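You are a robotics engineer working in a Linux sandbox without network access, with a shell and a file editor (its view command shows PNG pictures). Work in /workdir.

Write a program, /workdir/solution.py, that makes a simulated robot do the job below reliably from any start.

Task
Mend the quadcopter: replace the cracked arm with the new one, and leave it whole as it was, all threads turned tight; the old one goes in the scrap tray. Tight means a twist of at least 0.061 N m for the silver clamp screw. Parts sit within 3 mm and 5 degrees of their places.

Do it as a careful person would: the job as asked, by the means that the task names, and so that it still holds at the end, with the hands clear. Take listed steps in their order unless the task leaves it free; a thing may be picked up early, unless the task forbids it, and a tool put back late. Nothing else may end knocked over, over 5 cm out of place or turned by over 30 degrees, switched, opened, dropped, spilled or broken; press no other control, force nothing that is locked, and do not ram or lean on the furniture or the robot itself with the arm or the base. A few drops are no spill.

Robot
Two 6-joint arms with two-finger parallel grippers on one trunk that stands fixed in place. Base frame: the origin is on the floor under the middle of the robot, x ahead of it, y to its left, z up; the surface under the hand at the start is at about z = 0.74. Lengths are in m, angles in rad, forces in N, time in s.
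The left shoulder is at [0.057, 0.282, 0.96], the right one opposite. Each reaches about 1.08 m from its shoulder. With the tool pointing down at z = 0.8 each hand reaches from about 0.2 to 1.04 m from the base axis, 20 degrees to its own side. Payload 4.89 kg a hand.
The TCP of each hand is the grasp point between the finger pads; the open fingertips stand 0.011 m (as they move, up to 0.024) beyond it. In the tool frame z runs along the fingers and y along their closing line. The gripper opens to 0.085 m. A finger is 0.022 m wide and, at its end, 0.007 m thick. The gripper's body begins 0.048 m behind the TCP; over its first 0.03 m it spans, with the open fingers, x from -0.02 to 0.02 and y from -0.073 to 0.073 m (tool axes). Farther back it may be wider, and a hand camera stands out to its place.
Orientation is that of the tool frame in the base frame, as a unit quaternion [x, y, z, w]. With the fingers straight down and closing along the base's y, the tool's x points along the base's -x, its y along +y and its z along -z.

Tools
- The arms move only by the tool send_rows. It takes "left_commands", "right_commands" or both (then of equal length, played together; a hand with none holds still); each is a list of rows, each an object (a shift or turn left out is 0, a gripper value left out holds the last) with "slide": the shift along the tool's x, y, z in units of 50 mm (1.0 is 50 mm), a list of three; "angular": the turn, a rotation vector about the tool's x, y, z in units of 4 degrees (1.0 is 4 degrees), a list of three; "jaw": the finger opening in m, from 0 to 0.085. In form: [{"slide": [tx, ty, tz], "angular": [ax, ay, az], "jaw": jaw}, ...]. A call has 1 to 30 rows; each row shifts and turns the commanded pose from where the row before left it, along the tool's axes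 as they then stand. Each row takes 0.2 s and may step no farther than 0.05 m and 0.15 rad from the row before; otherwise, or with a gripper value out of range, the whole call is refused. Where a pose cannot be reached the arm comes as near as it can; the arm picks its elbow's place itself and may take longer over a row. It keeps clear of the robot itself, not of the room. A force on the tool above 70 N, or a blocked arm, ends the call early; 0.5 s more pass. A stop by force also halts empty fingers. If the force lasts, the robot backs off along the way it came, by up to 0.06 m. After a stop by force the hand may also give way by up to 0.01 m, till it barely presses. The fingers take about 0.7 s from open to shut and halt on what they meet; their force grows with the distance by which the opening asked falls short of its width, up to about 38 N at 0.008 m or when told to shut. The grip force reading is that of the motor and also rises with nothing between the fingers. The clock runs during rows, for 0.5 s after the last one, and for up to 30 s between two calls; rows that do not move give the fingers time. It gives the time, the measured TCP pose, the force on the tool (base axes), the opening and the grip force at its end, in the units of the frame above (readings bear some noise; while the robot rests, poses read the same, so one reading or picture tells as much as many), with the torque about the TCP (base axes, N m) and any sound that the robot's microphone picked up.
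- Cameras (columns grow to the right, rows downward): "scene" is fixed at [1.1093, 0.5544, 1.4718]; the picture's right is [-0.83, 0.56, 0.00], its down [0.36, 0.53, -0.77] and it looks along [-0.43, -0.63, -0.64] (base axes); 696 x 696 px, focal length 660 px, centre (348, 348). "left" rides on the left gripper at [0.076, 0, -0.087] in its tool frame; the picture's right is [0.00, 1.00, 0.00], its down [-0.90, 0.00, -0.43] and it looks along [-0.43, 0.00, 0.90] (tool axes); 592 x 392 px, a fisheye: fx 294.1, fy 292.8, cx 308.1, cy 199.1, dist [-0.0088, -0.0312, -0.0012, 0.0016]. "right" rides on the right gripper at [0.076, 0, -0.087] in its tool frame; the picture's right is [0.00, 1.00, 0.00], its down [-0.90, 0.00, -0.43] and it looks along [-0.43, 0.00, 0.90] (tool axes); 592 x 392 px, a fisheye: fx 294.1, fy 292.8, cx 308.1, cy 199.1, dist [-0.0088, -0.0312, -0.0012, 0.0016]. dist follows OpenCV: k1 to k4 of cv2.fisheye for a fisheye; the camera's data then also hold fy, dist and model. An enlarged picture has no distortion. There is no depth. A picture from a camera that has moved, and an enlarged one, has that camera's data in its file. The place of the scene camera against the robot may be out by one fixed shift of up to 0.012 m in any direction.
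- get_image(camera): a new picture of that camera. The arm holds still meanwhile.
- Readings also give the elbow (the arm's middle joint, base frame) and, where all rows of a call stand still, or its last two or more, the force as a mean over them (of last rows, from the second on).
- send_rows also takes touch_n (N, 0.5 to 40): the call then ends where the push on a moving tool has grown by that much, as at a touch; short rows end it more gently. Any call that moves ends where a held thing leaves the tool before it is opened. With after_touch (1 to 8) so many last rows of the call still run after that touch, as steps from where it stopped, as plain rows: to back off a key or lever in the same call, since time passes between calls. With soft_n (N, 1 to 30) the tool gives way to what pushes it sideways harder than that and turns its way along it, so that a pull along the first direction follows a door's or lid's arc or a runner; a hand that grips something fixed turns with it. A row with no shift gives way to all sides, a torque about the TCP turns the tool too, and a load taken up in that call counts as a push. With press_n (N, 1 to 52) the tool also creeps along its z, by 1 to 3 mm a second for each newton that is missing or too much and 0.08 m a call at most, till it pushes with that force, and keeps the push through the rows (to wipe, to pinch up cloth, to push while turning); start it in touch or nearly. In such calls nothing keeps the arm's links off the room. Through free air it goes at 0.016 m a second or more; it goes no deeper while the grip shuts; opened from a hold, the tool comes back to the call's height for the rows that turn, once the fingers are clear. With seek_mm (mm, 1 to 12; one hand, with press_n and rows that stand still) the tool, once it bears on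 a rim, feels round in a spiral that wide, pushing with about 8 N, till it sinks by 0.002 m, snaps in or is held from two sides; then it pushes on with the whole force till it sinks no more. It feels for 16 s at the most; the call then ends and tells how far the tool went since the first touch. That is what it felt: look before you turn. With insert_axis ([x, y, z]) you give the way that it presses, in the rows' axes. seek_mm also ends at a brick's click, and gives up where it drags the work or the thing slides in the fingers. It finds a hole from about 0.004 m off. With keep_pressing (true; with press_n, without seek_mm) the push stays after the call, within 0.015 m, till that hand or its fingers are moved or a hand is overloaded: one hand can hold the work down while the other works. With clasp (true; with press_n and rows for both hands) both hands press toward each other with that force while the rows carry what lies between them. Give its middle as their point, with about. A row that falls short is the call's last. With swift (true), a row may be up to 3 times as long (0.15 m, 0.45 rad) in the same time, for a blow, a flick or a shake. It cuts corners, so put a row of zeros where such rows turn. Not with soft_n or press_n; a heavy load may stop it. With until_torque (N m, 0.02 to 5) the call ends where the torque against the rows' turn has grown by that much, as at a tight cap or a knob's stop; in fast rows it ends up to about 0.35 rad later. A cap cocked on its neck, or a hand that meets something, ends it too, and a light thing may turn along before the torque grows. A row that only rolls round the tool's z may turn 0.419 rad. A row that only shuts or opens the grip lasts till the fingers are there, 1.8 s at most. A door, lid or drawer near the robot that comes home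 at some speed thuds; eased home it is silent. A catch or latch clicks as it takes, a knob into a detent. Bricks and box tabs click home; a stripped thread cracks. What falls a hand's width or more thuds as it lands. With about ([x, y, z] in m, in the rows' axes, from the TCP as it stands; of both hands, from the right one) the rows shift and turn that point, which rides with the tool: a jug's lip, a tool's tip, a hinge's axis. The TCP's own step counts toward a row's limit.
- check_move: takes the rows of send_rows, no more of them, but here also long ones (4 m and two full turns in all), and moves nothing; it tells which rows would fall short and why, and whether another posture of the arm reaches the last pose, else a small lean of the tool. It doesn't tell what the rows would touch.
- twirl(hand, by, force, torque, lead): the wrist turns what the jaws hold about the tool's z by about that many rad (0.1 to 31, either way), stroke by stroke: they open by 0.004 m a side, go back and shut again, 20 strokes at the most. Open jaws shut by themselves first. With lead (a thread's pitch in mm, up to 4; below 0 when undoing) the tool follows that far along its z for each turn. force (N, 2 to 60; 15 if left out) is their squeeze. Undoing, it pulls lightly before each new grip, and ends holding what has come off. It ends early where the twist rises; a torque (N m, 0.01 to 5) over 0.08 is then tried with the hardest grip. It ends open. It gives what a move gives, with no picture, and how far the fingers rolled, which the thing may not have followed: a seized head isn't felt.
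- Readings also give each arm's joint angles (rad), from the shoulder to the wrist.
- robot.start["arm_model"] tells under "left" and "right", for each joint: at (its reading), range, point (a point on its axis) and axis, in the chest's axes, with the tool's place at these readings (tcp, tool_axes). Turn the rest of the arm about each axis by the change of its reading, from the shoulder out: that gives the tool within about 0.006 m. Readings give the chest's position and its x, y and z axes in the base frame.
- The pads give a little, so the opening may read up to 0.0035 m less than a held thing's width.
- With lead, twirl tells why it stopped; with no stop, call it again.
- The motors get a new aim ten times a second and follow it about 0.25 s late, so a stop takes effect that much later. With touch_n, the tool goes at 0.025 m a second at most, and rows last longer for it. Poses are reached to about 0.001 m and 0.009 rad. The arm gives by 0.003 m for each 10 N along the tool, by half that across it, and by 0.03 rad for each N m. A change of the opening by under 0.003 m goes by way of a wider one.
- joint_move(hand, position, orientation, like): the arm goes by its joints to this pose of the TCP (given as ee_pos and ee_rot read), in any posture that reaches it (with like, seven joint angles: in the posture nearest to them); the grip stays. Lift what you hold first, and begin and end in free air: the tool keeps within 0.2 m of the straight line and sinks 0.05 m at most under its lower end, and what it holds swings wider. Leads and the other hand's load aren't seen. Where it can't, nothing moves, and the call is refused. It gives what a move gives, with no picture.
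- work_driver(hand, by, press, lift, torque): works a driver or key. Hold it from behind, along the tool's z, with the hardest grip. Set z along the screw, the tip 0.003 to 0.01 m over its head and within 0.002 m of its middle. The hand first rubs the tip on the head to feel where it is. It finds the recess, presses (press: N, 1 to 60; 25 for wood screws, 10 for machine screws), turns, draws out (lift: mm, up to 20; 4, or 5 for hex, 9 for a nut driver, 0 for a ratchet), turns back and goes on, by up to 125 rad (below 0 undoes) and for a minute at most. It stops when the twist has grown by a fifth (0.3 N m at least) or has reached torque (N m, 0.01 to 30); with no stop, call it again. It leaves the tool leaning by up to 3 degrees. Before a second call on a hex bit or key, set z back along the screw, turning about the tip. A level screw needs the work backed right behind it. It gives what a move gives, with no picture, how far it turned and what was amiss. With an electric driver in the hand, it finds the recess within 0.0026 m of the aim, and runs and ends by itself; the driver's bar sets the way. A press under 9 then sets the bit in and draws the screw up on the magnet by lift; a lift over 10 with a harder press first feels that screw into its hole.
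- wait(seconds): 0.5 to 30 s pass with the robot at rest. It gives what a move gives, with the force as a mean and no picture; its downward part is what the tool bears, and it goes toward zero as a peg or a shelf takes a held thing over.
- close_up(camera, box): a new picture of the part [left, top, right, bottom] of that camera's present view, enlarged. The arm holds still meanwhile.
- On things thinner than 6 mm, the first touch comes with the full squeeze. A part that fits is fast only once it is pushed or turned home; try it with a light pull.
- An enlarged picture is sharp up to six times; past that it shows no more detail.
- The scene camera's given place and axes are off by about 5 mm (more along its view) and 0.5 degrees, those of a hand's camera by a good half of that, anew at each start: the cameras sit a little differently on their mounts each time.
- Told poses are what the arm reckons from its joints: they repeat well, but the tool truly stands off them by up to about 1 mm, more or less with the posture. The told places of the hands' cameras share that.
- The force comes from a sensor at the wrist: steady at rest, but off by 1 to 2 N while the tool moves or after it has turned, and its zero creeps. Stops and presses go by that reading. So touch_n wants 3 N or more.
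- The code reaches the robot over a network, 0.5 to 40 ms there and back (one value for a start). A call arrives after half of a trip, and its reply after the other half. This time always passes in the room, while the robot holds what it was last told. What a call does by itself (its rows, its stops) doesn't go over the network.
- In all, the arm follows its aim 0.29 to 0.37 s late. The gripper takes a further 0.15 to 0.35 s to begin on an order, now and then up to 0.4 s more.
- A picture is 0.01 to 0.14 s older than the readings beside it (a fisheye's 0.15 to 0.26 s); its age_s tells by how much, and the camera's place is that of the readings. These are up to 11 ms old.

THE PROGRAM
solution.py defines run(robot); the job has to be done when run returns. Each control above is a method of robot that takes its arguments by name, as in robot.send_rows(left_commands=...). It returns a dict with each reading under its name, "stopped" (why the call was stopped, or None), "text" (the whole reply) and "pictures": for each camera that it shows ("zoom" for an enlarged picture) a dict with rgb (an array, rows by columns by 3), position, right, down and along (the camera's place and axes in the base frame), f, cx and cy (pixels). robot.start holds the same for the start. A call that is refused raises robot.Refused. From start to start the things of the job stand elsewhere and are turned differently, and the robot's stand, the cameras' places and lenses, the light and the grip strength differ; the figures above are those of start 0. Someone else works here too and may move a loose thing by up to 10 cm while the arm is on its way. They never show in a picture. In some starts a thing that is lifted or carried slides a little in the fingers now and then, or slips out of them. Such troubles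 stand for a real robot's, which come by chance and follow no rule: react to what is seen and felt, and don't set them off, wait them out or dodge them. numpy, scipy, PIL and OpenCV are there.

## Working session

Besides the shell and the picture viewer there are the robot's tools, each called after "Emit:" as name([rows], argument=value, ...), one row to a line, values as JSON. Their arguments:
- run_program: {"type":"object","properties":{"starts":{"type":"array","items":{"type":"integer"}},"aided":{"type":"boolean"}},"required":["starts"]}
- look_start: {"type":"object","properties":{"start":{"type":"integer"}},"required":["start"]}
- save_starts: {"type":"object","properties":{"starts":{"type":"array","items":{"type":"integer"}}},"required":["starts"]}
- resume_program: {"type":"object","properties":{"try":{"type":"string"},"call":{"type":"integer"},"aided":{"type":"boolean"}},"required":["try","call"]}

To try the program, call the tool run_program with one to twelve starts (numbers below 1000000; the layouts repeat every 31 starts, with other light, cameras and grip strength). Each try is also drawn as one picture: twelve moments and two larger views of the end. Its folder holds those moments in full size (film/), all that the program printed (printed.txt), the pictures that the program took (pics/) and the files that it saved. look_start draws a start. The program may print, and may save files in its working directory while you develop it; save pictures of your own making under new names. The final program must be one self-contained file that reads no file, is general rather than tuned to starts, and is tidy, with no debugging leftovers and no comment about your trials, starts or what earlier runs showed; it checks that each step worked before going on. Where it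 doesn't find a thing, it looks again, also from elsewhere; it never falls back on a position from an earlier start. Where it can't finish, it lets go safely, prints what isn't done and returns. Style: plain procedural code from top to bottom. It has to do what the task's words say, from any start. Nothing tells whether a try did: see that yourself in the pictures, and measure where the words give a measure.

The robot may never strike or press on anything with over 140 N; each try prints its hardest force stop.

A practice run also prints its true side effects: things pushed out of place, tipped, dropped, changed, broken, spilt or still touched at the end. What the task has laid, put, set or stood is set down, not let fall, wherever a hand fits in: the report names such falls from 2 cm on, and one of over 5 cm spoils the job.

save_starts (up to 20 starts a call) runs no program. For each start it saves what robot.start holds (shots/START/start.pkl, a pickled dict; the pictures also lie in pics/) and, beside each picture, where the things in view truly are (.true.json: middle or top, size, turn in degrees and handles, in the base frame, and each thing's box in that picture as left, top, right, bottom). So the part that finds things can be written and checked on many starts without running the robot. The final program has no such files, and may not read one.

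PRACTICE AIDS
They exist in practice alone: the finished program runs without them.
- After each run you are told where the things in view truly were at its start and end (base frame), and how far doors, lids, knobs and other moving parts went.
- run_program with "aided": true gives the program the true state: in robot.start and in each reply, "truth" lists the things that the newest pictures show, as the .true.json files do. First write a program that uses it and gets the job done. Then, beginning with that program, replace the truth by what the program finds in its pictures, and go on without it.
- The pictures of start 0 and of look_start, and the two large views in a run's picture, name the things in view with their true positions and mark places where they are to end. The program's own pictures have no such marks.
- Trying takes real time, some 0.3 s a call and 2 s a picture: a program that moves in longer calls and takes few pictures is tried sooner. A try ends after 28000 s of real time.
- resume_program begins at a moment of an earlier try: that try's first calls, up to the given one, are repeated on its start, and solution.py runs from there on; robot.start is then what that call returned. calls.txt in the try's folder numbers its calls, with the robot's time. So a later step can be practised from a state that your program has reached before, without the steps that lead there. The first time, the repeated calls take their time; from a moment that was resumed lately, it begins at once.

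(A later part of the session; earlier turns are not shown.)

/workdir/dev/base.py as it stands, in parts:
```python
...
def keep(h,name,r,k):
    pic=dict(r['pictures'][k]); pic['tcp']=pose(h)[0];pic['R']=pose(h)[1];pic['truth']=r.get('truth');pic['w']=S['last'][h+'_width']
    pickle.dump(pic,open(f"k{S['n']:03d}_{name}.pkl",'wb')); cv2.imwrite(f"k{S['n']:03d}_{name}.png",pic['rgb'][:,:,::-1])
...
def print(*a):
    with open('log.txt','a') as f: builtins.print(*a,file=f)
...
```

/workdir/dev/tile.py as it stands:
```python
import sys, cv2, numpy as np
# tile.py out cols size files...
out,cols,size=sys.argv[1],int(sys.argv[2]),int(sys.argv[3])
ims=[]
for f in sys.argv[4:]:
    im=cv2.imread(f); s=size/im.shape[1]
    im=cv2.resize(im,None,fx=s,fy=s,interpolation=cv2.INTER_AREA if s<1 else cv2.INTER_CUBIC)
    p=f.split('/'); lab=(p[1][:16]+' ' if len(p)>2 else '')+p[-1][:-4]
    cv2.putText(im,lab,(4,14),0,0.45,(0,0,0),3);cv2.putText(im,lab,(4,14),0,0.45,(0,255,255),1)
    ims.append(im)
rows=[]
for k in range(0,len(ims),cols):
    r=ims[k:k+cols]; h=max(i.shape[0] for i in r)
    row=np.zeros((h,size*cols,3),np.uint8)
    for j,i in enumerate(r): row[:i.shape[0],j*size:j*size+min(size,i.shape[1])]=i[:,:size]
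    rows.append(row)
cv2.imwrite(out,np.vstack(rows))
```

```bash
cd /workdir; d=runs/008_start0; python dev/tile.py dev/t.png 4 440 $d/k003_over.png $d/k005_cal.png $d/k007_cal.png $d/k009_cal.png $d/k011_cal.png $d/k013_cal.png $d/k015_pre.png $d/k043_loose.png $d/k050_lifted.png $d/k053_parked.png $d/k056_oldarm.png $d/k061_oldlift.png;  python dev/tile.py dev/t2.png 4 440 $d/k062_scene.png $d/k064_tray.png $d/k073_newwide.png $d/k075_new.png $d/k077_new.png $d/k083_newheld.png $d/k085_seat.png $d/k090_newin.png $d/k093_seated.png $d/k095_parked.png $d/k099_clampheld.png $d/k144_end.png
```

```text
(no output)
```

View /workdir/dev/t.png

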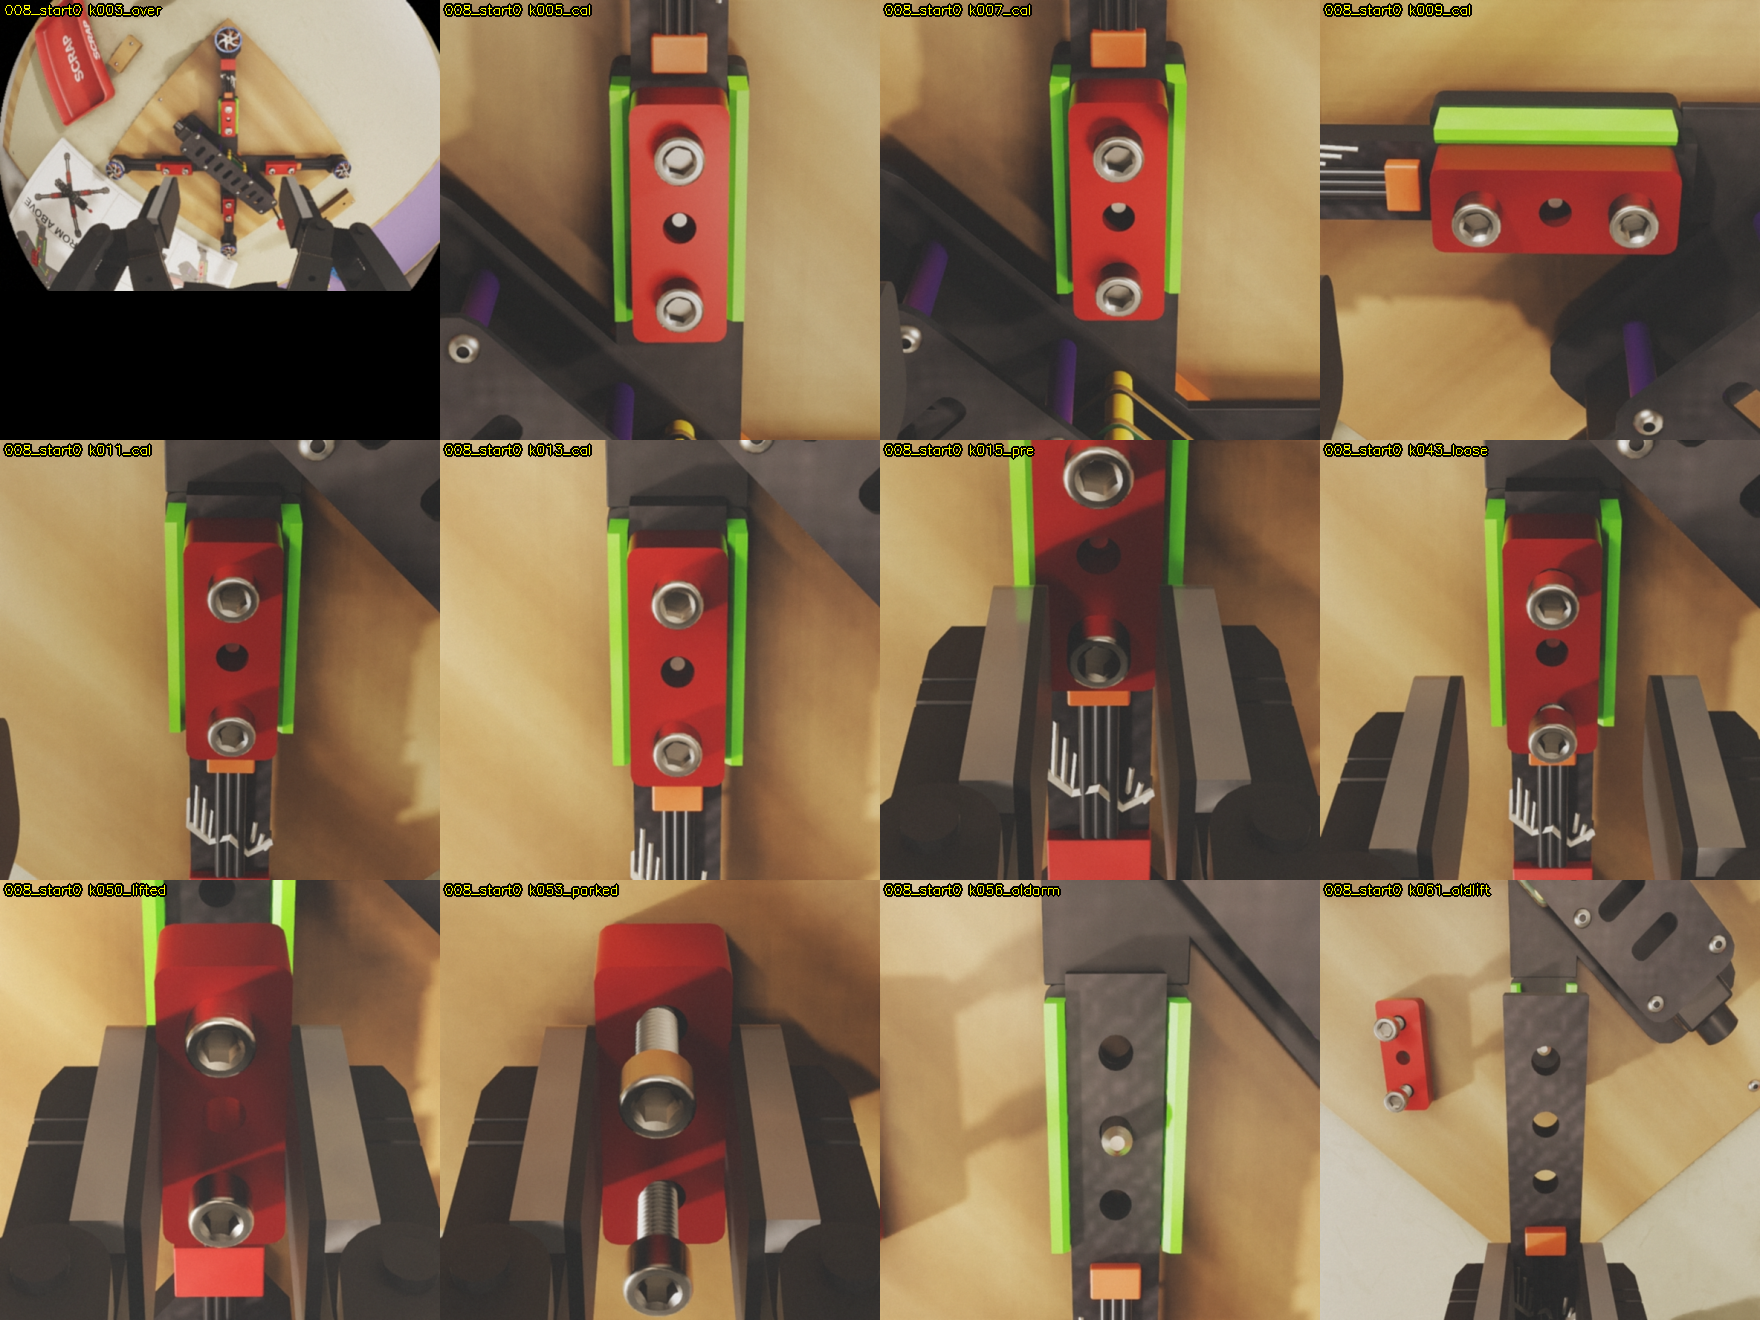

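View /workdir/dev/t2.png

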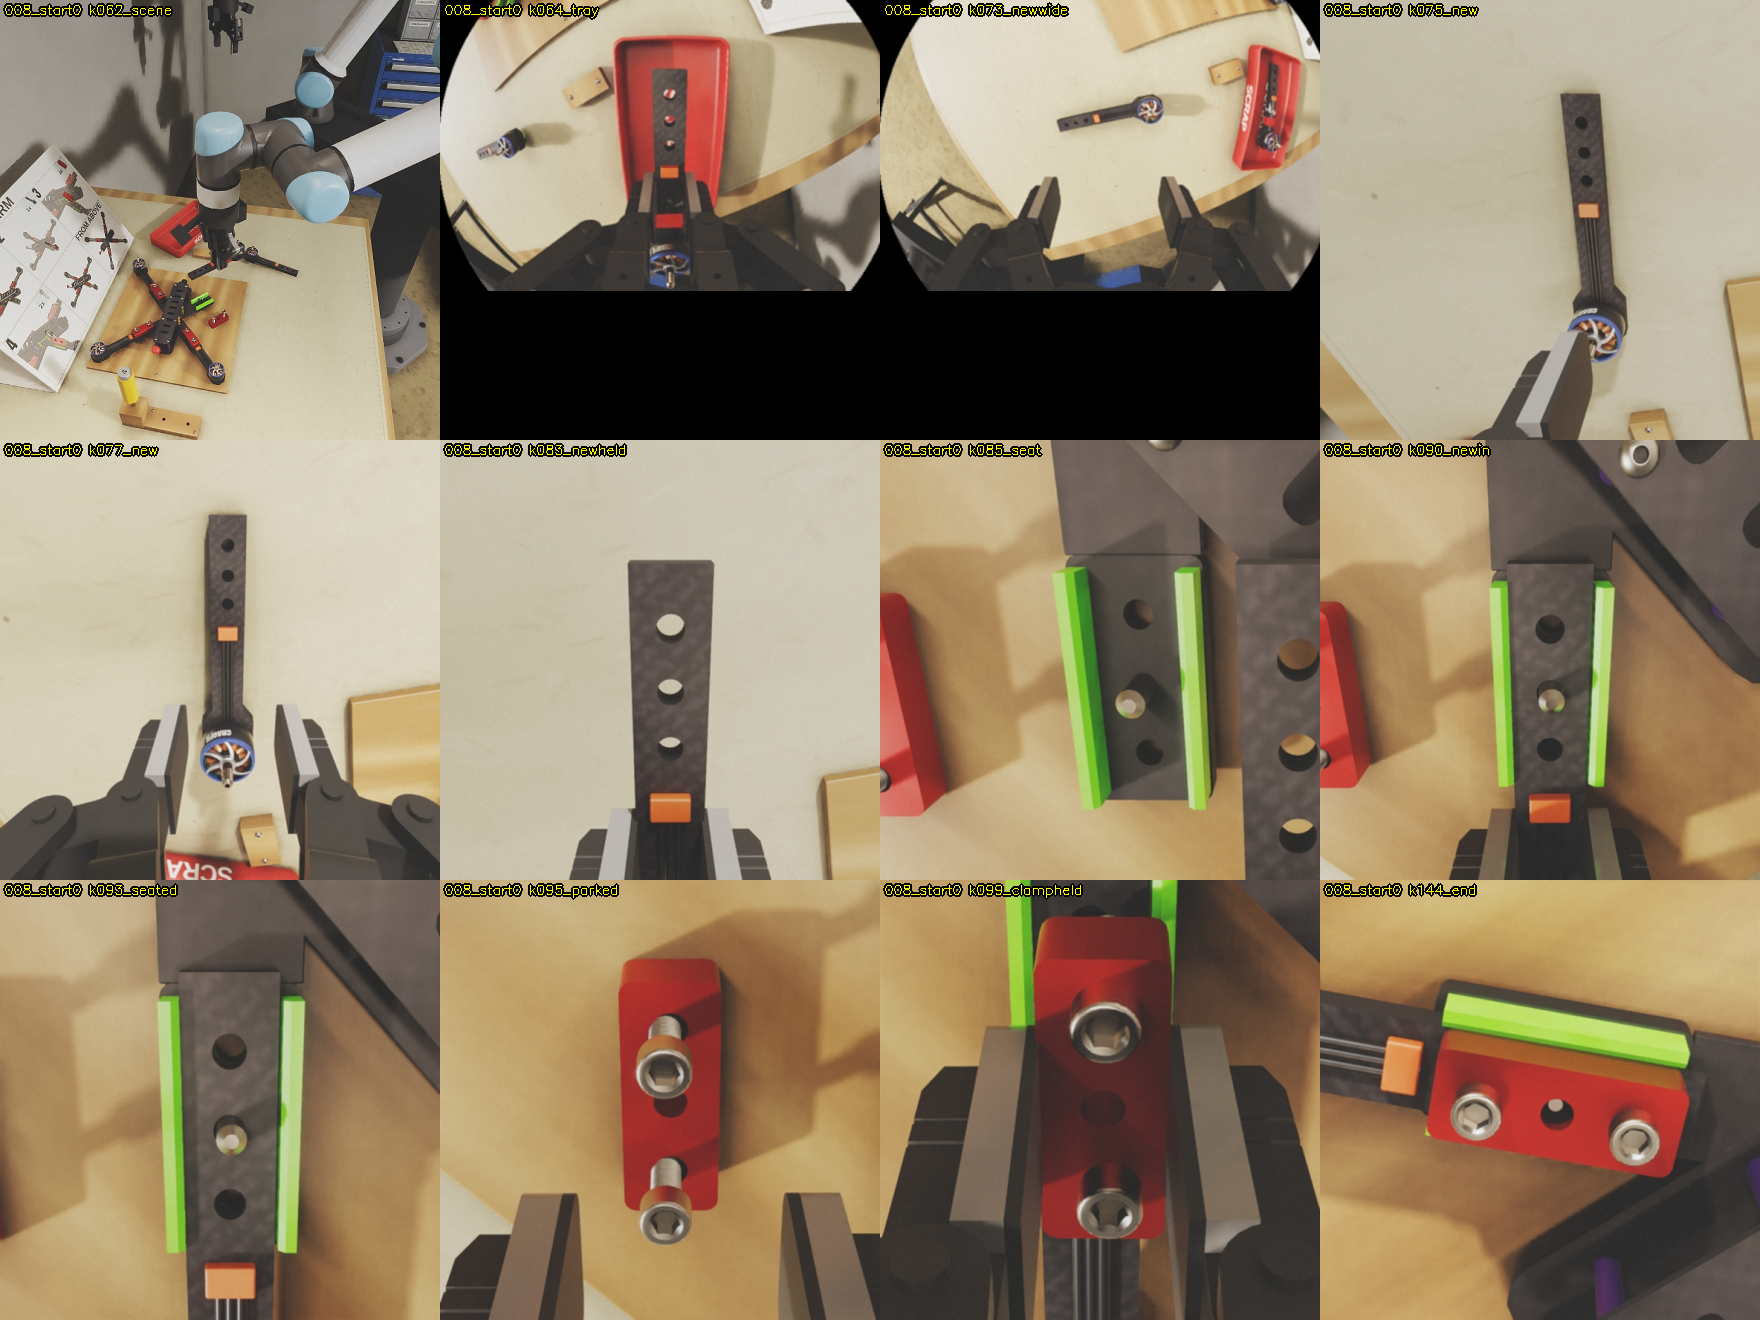

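```bash
cd /workdir; python - <<'E'
import pickle,json,glob
s=pickle.load(open('shots/0/start.pkl','rb'))
print(s.keys())
for k,p in s['pictures'].items(): print(k,{a:(b if a!='rgb' else b.shape) for a,b in p.items()})
print(glob.glob('shots/0/*')+glob.glob('shots/0/pics/*'))
print(open(glob.glob('shots/0/pics/*scene*.true.json')[0]).read()[:3000].replace('\n','').replace('  ',''))
p=pickle.load(open('runs/008_start0/k007_cal.pkl','rb')); print({a:(b if a!='rgb' else b.shape) for a,b in p.items()})
E
python dev/tile.py dev/t.png 6 300 runs/00[78]_start*/k007_cal.png runs/008_start12/k07[357]*.png
```

```text
dict_keys(['stopped', 'text', 'clock', 'left_ee_pos', 'left_ee_rot', 'left_ft_force', 'left_ft_torque', 'left_width', 'left_finger_force', 'left_joint angles', 'left_elbow', 'right_ee_pos', 'right_ee_rot', 'right_ft_force', 'right_ft_torque', 'right_width', 'right_finger_force', 'right_joint angles', 'right_elbow', 'chest position', 'chest axes', 'pictures', 'arm_model'])
scene {'position': array([1.1093, 0.5544, 1.4718]), 'right': array([-0.8267,  0.5626,  0.    ]), 'down': array([ 0.3611,  0.5306, -0.7668]), 'along': array([-0.4314, -0.6339, -0.6419]), 'f': 660.2, 'cx': 348.0, 'cy': 348.0, 'age_s': 0.073, 'rgb': (696, 696, 3)}
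right {'position': array([ 0.4459, -0.2014,  1.1693]), 'right': array([-4.0e-04,  1.0e+00,  2.7e-03]), 'down': array([ 9.018e-01, -7.000e-04,  4.321e-01]), 'along': array([ 0.4321,  0.0026, -0.9018]), 'f': 294.1, 'cx': 308.1, 'cy': 199.1, 'fy': 292.8, 'dist': array([-0.0088, -0.0312, -0.0012,  0.0016]), 'model': 'fisheye', 'age_s': 0.193, 'rgb': (392, 592, 3)}
left {'position': array([0.4703, 0.2735, 1.1053]), 'right': array([-9.0e-04,  1.0e+00,  1.2e-03]), 'down': array([9.026e-01, 3.000e-04, 4.307e-01]), 'along': array([ 0.4307,  0.0015, -0.9026]), 'f': 294.1, 'cx': 308.1, 'cy': 199.1, 'fy': 292.8, 'dist': array([-0.0088, -0.0312, -0.0012,  0.0016]), 'model': 'fisheye', 'age_s': 0.2, 'rgb': (392, 592, 3)}
['shots/0/start.pkl', 'shots/0/pics', 'shots/0/pics/000_scene.png', 'shots/0/pics/000_left.json', 'shots/0/pics/000_left.png', 'shots/0/pics/000_scene.json', 'shots/0/pics/000_scene.true.json', 'shots/0/pics/000_right.true.json', 'shots/0/pics/000_right.png', 'shots/0/pics/000_left.true.json', 'shots/0/pics/000_right.json']
{"time_s": 0.0, "things": [{"name": "new arm", "centre": [0.625, 0.044, 0.761], "size": [0.132, 0.028, 0.052], "yaw": -56.0, "tilt": 6, "foot_top_z": [0.729, 0.794], "box": [385, 389, 472, 438]}, {"name": "red arm clamp", "centre": [0.824, 0.054, 0.769], "size": [0.042, 0.016, 0.011], "yaw": 180.0, "tilt": 0, "foot_top_z": [0.764, 0.775], "box": [304, 460, 336, 485]}, {"name": "silver clamp screw", "centre": [0.837, 0.054, 0.766], "size": [0.008, 0.008, 0.027], "yaw": -135.0, "tilt": 0, "foot_top_z": [0.753, 0.78], "box": [308, 469, 314, 476]}, {"name": "silver clamp screw", "centre": [0.811, 0.054, 0.766], "size": [0.008, 0.008, 0.027], "yaw": -135.0, "tilt": 0, "foot_top_z": [0.753, 0.78], "box": [325, 461, 331, 468]}, {"name": "cracked arm", "centre":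 [0.783, 0.054, 0.772], "size": [0.132, 0.028, 0.052], "yaw": 180.0, "tilt": 0, "foot_top_z": [0.746, 0.798], "box": [301, 429, 386, 491]}, {"name": "scrap tray", "top": [0.725, -0.176, 0.744], "size": [0.176, 0.092], "yaw": -160.0}, {"name": "scrap tray", "centre": [0.725, -0.176, 0.755], "size": [0.185, 0.1, 0.03], "yaw": -160.0, "tilt": 0, "foot_top_z": [0.74, 0.77], "box": [237, 317, 352, 409]}]}
{'position': array([0.7475, 0.054 , 0.9137]), 'right': array([-7.e-04,  1.e+00,  1.e-03]), 'down': array([9.029e-01, 2.000e-04, 4.299e-01]), 'along': array([ 0.4299,  0.0013, -0.9029]), 'f': 1236.4, 'cx': 319.2, 'cy': 209.3, 'age_s': 0.198, 'rgb': (592, 592, 3), 'tcp': array([0.8242, 0.0545, 0.8261]), 'R': array([[-1.,  0.,  0.],
       [ 0.,  1.,  0.],
       [ 0.,  0., -1.]]), 'truth': [{'name': 'new arm', 'centre': [0.625, 0.044, 0.761], 'size': [0.132, 0.028, 0.052], 'yaw': -56.0, 'tilt': 6, 'foot_top_z': [0.729, 0.794]}, {'name': 'red arm clamp', 'centre': [0.824, 0.054, 0.769], 'size': [0.042, 0.016, 0.011], 'yaw': 180.0, 'tilt': 0, 'foot_top_z': [0.764, 0.775]}, {'name': 'silver clamp screw', 'centre': [0.837, 0.054, 0.766], 'size': [0.008, 0.008, 0.027], 'yaw': -135.0, 'tilt': 0, 'foot_top_z': [0.753, 0.78]}, {'name': 'silver clamp screw', 'centre': [0.811, 0.054, 0.766], 'size': [0.008, 0.008, 0.027], 'yaw': -135.0, 'tilt': 0, 'foot_top_z': [0.753, 0.78]}, {'name': 'cracked arm', 'centre': [0.783, 0.054, 0.772], 'size': [0.132, 0.028, 0.052], 'yaw': 180.0, 'tilt': 0, 'foot_top_z': [0.746, 0.798]}, {'name': 'scrap tray', 'top': [0.725, -0.176, 0.744], 'size': [0.176, 0.092], 'yaw': -160.0}, {'name': 'long-range quadcopter', 'centre': [0.893, 0.054, 0.778], 'size': [0.257, 0.257, 0.064], 'yaw': -135.0, 'tilt': 0, 'foot_top_z': [0.746, 0.81]}, {'name': 'yellow hex driver',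 'centre': [1.045, 0.192, 0.815], 'size': [0.026, 0.023, 0.143], 'yaw': -135.0, 'tilt': 0, 'foot_top_z': [0.744, 0.887]}, {'name': 'scrap tray', 'centre': [0.725, -0.176, 0.755], 'size': [0.185, 0.1, 0.03], 'yaw': -160.0, 'tilt': 0, 'foot_top_z': [0.74, 0.77]}, {'name': 'leaflet', 'centre': [1.068, -0.144, 0.873], 'size': [0.42, 0.193, 0.265], 'yaw': -134.0, 'tilt': 0, 'foot_top_z': [0.74, 1.005]}], 'w': 0.0605}
```

View /workdir/dev/t.png

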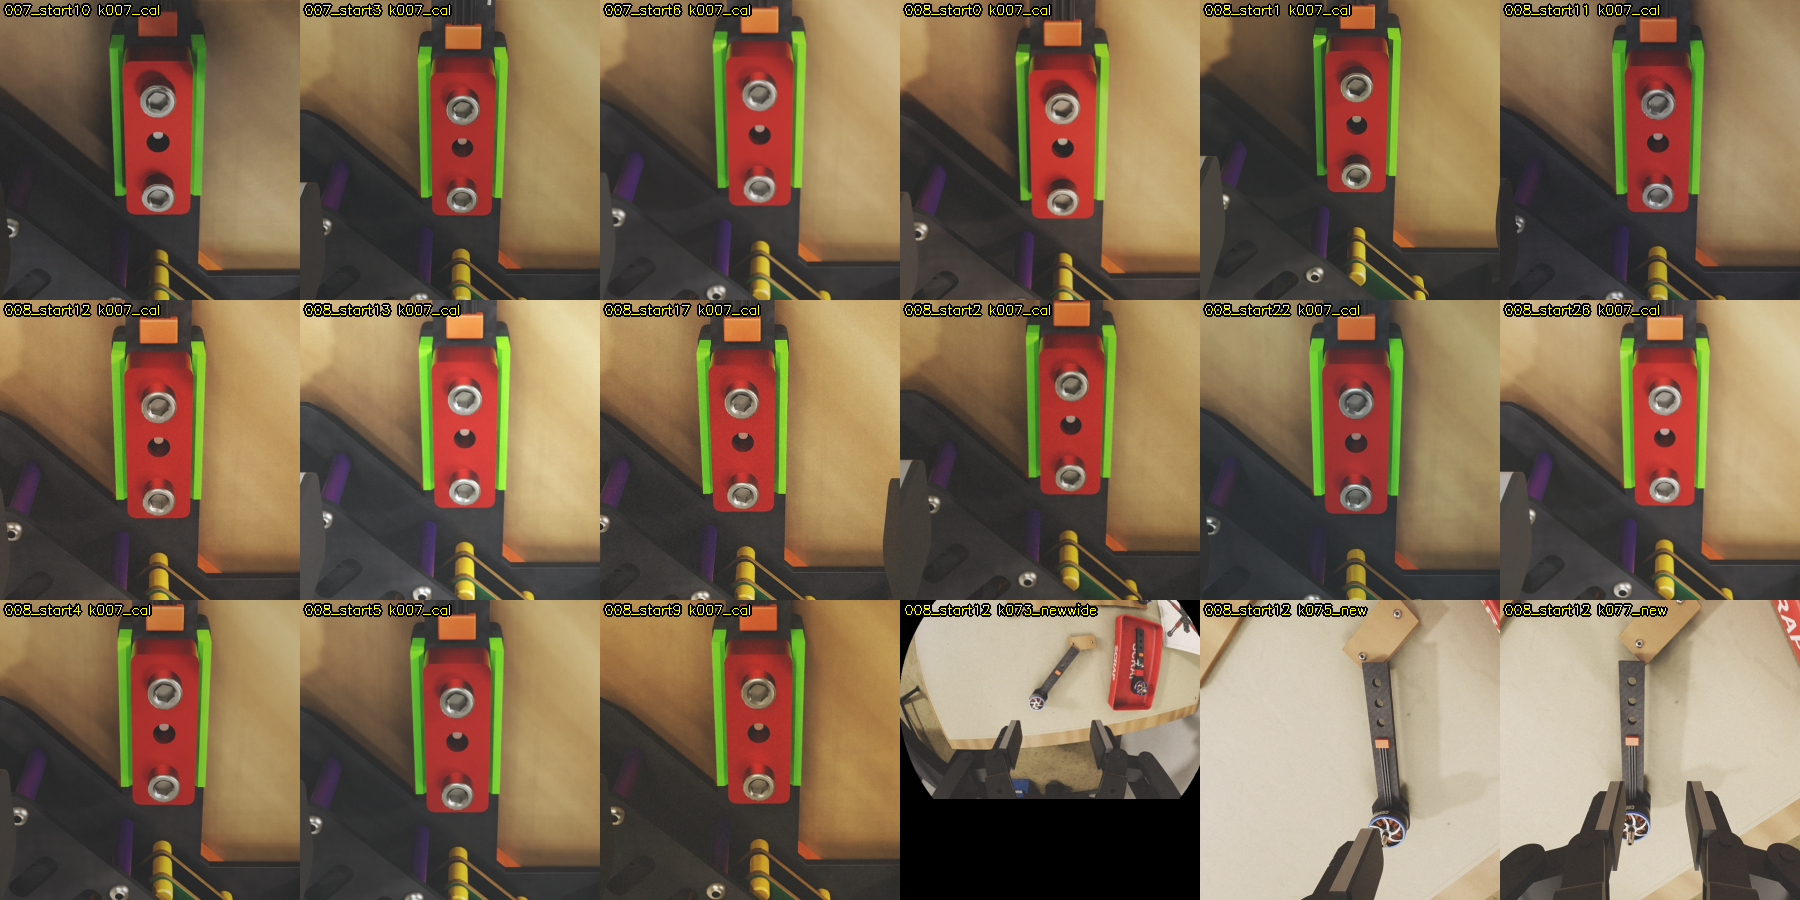

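```bash
cd /workdir; cat > dev/v0.py <<'E'
import numpy as np, cv2, pickle, glob, json
from scipy.spatial.transform import Rotation as Rot
Z=np.array([0,0,1.])
def project(pic,P):
    c=(P-pic['position'])@np.array([pic['right'],pic['down'],pic['along']]).T
    if 'dist' in pic:
        r=np.hypot(c[...,0],c[...,1])+1e-9; t=np.minimum(np.arctan2(r,c[...,2]),1.5)
        s=t*(1+sum(k*t**(2*i+2) for i,k in enumerate(pic['dist'])))/r
    else: s=1/np.maximum(c[...,2],1e-4)
    return np.stack([pic['cx']+pic['f']*s*c[...,0],pic['cy']+pic.get('fy',pic['f'])*s*c[...,1]],-1)-0.5
def sample(pic,P):
    q=project(pic,P).astype(np.float32)
    return cv2.remap(pic['rgb'],q[...,0],q[...,1],cv2.INTER_LINEAR)
def top(pic,c,yaw,w,h,res):
    u=np.array([np.cos(yaw),np.sin(yaw),0]);v=np.cross(Z,u)
    a=(np.arange(w)-(w-1)/2)*res;b=(np.arange(h)-(h-1)/2)*res
    return sample(pic,c+a[None,:,None]*u-b[:,None,None]*v)
def load(f): return pickle.load(open(f,'rb'))
def th(p,n): return [t for t in p['truth'] if t['name']==n and 'centre' in t]
def sheet(ims,cols,out='dev/t.png'):
    H=max(i.shape[0] for i in ims);W=max(i.shape[1] for i in ims)
    o=np.zeros((H*((len(ims)+cols-1)//cols),W*cols,3),np.uint8)
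    for k,i in enumerate(ims):
        if i.ndim==2: i=np.dstack([i]*3)
        o[k//cols*H:k//cols*H+i.shape[0],k%cols*W:k%cols*W+i.shape[1]]=i
    cv2.imwrite(out,o[:,:,::-1])
def lab(im,t):
    im=np.ascontiguousarray(im); cv2.putText(im,t,(3,12),0,0.42,(0,0,0),3);cv2.putText(im,t,(3,12),0,0.42,(255,255,0),1); return im
E
python - <<'E'
import sys; sys.path.insert(0,'dev')
from v0 import *
ims=[]
for s in range(0,31,2):
    st=load(f'shots/{s}/start.pkl')
    ims.append(lab(top(st['pictures']['scene'],np.array([0.72,0,0.765]),-np.pi/2,450,400,0.002),str(s)))
sheet(ims,4)
E
```

```text
(no output)
```

View /workdir/dev/t.png

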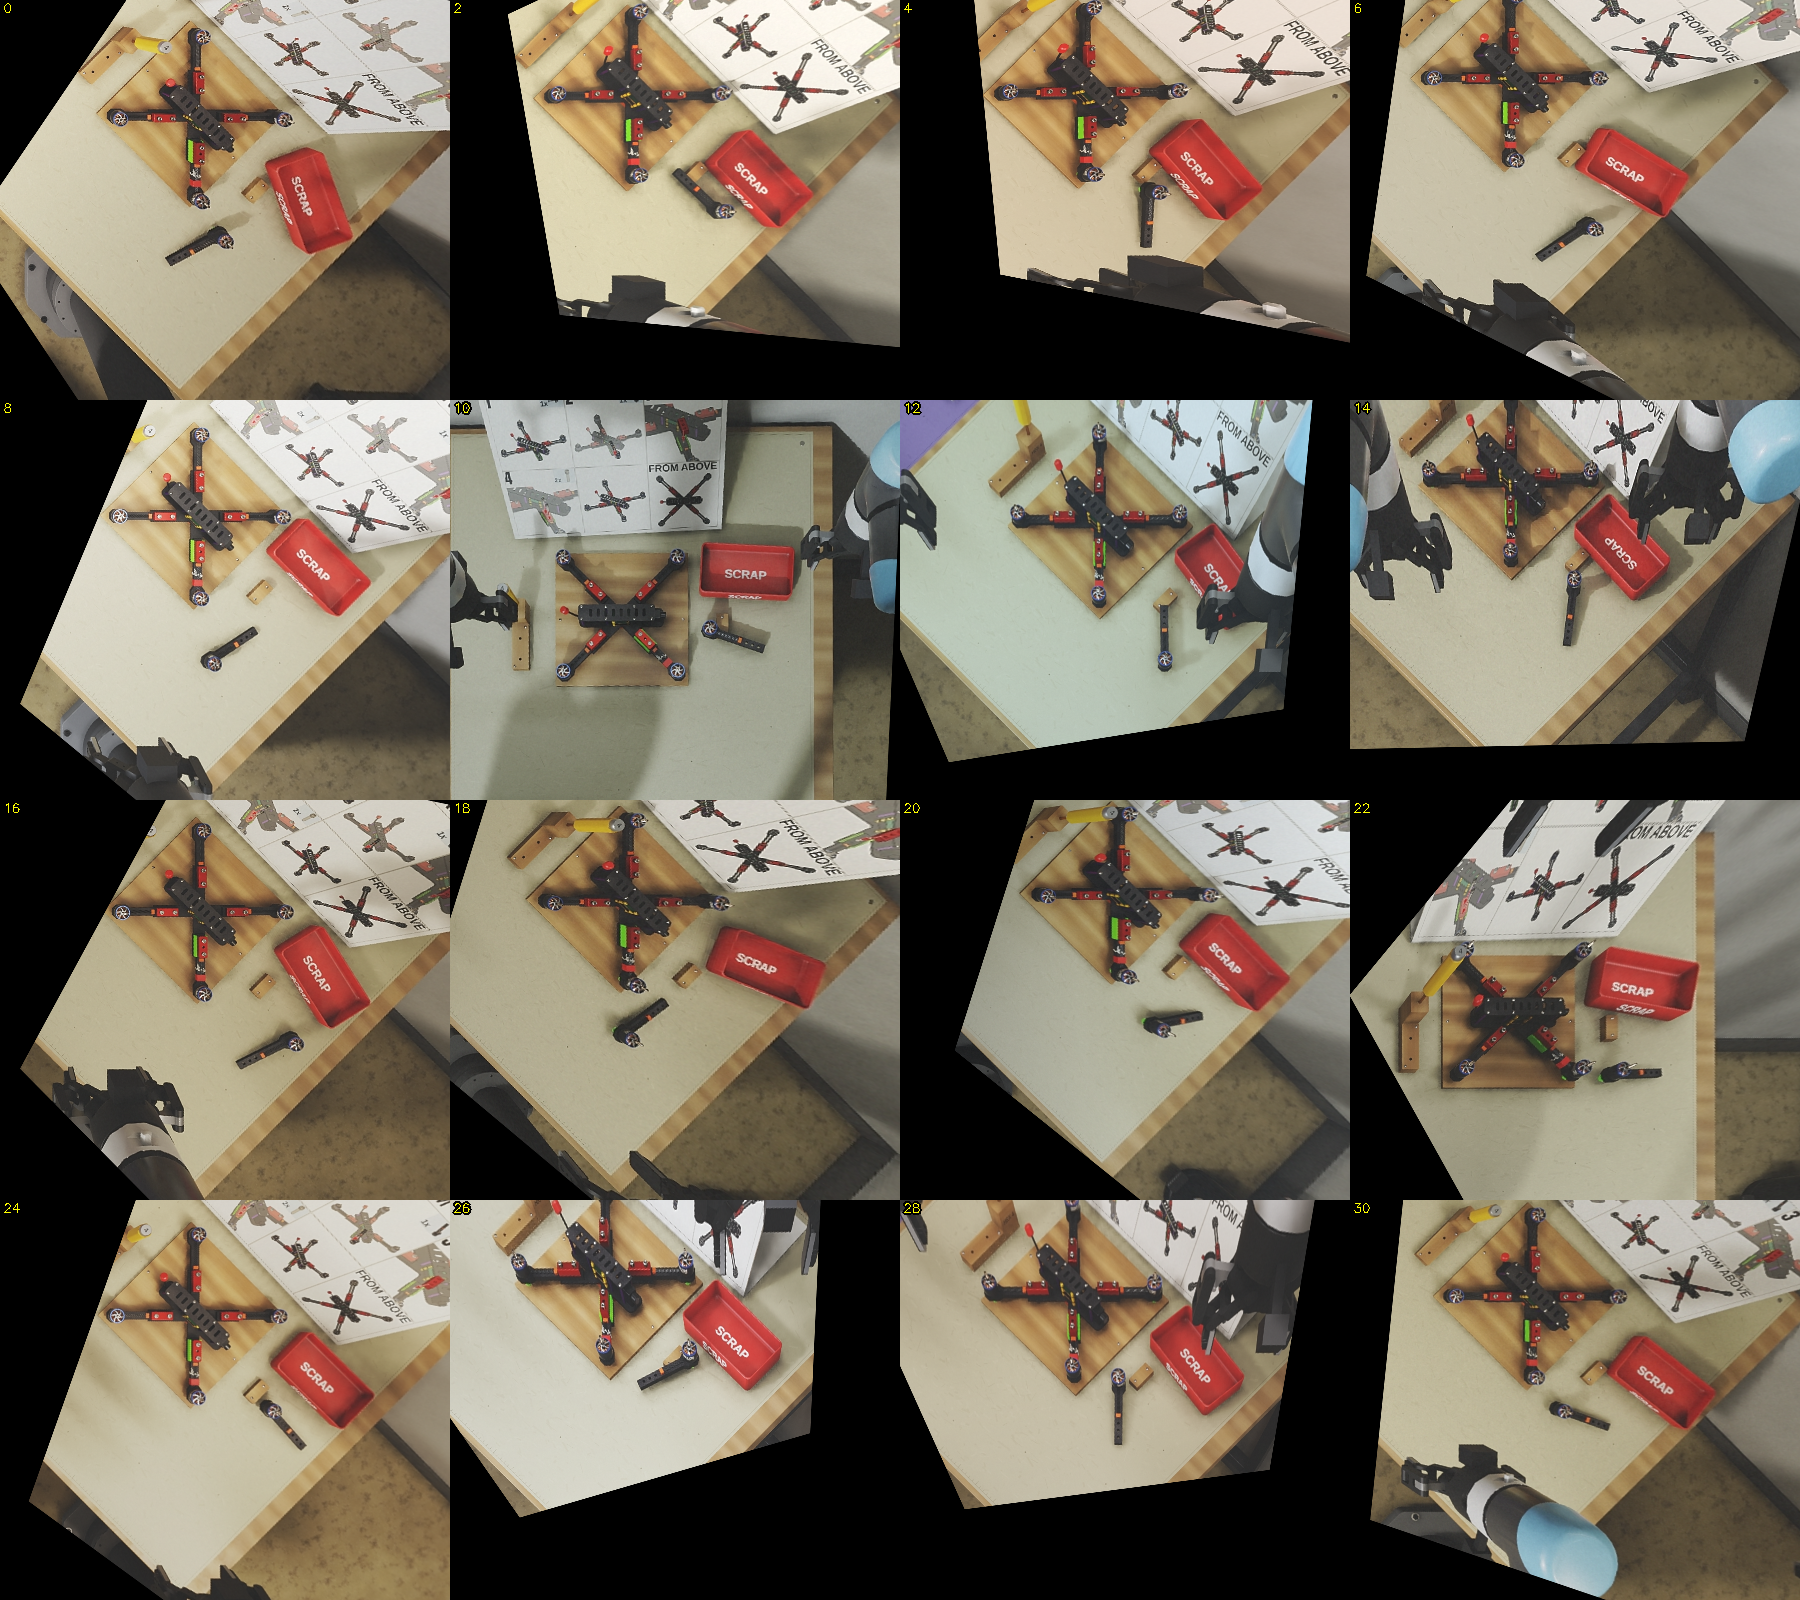

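```bash
cd /workdir; python - <<'E'
import sys; sys.path.insert(0,'dev')
from v0 import *
ims=[]
for d in ['008_start0','008_start22','007_start10','008_start13','008_start9']:
    fs=sorted(glob.glob(f'runs/{d}/k*_cal.pkl'))[:4]
    for f in fs:
        p=load(f); t=th(p,'red arm clamp')[0]; c=np.array(t['centre']);c[2]=0.78
        ims.append(lab(top(p,c,np.radians(t['yaw']),480,300,0.0001),f[5:-4]))
sheet(ims,4)
E
```

```text
(no output)
```

View /workdir/dev/t.png

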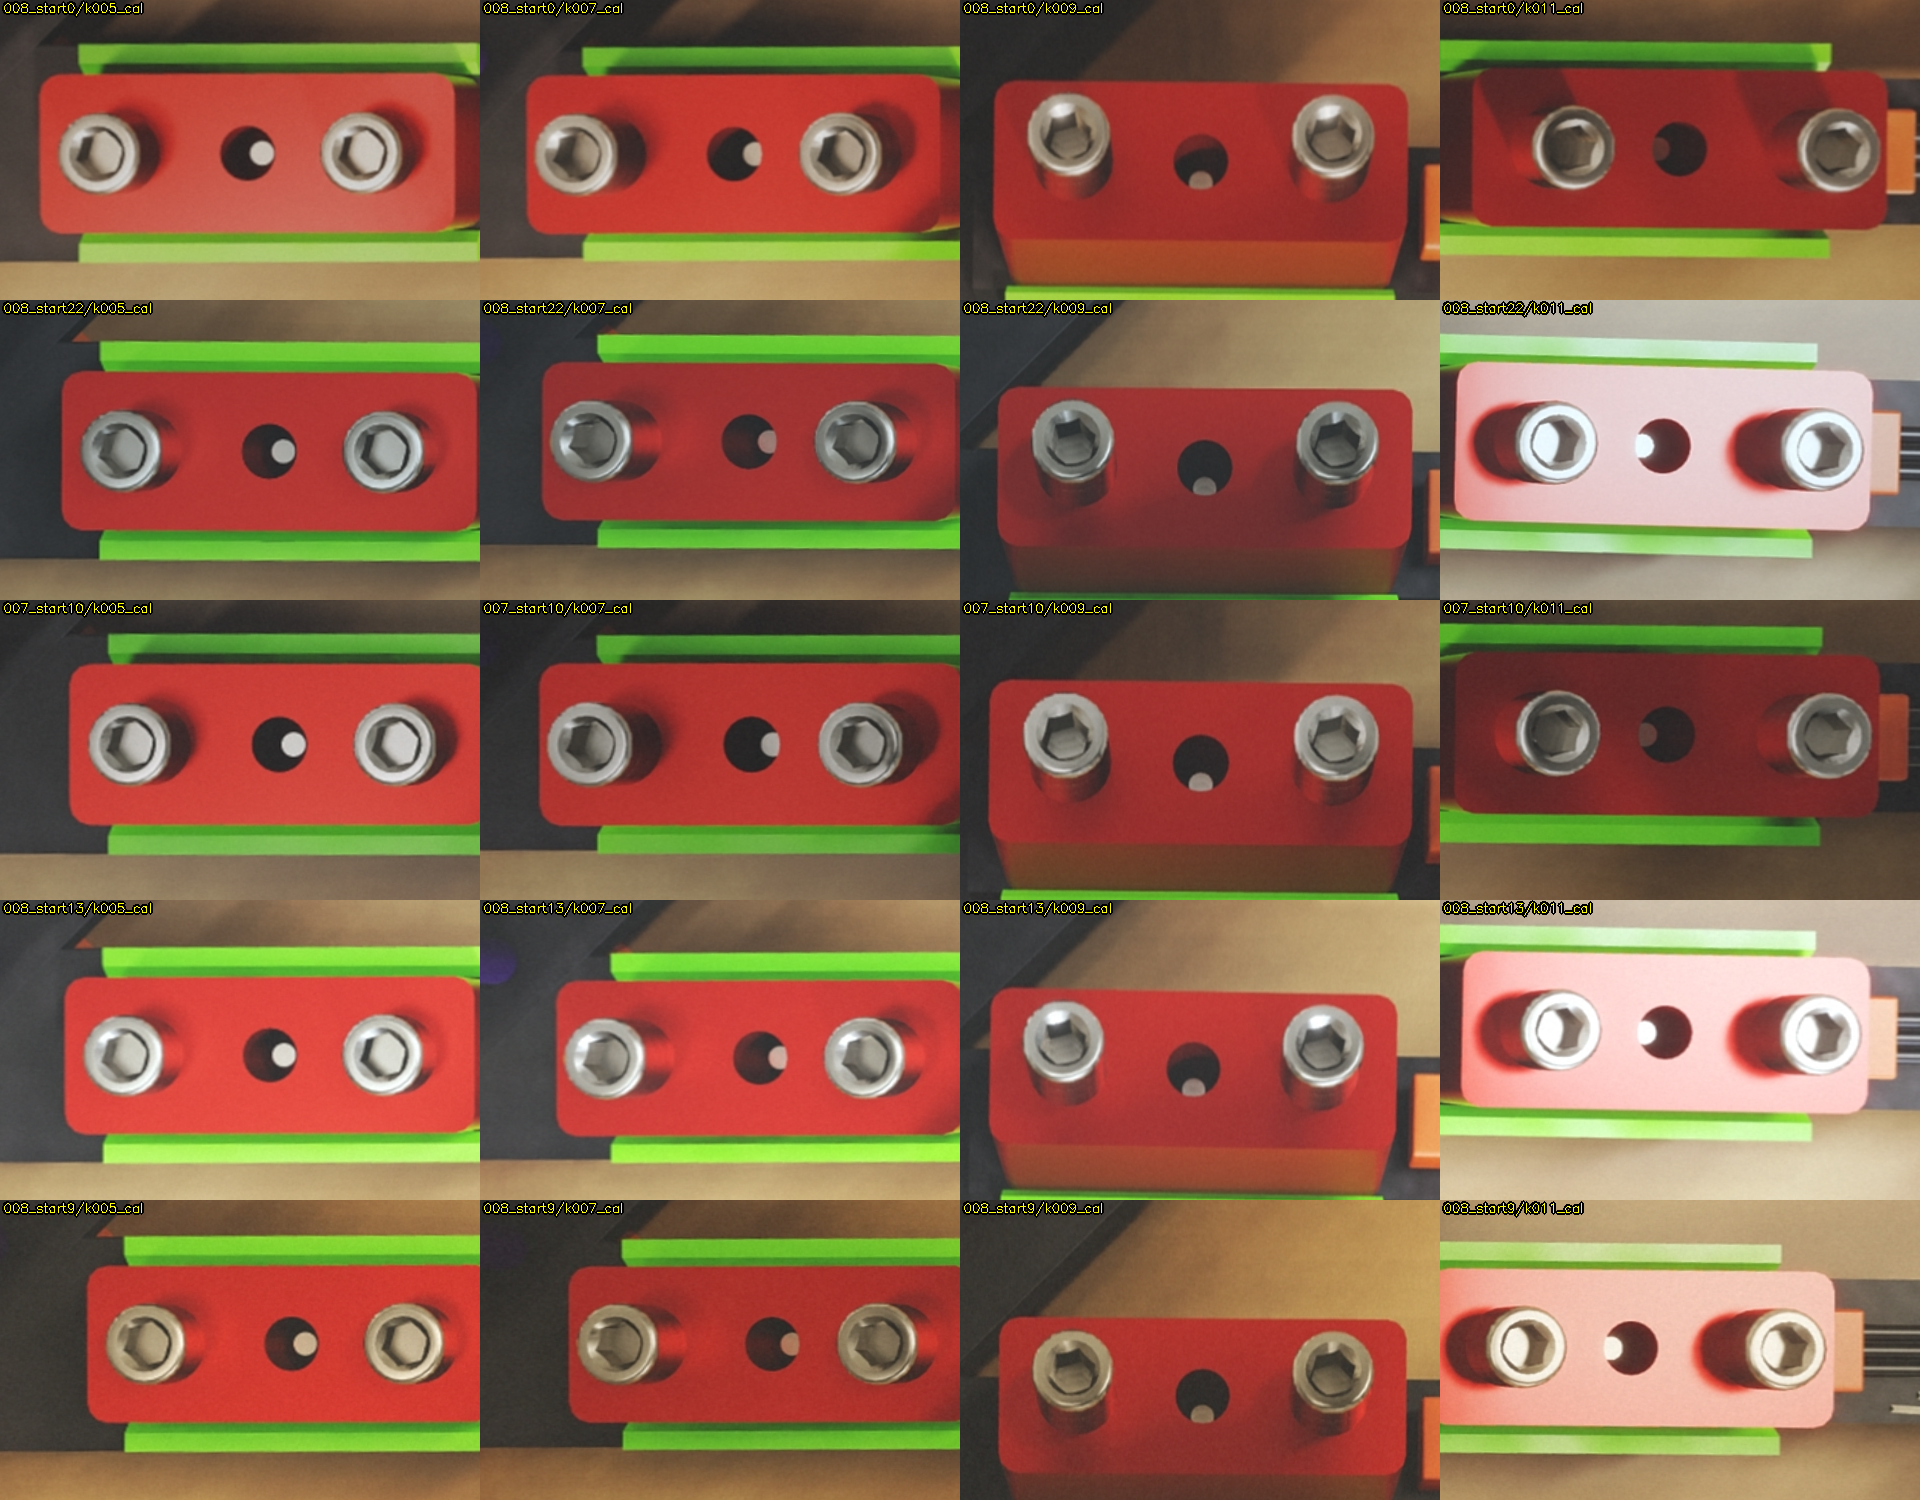

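```bash
cd /workdir; fs=""; for s in 008_start22 008_start13 007_start10 008_start5; do d=runs/$s; fs="$fs $(ls $d/k*_oldarm.png|head -1) $(ls $d/k*_new.png|tail -1) $(ls $d/k*_seat.png|head -1) $(ls $d/k*_newheld.png|tail -1) $(ls $d/k*_parked.png|tail -1) $(ls $d/k*_clampheld.png|head -1)"; done; python dev/tile.py dev/t.png 6 320 $fs
```

```text
ls: cannot access 'runs/007_start10/k*_new.png': No such file or directory
ls: cannot access 'runs/007_start10/k*_newheld.png': No such file or directory
ls: cannot access 'runs/007_start10/k*_clampheld.png': No such file or directory
```

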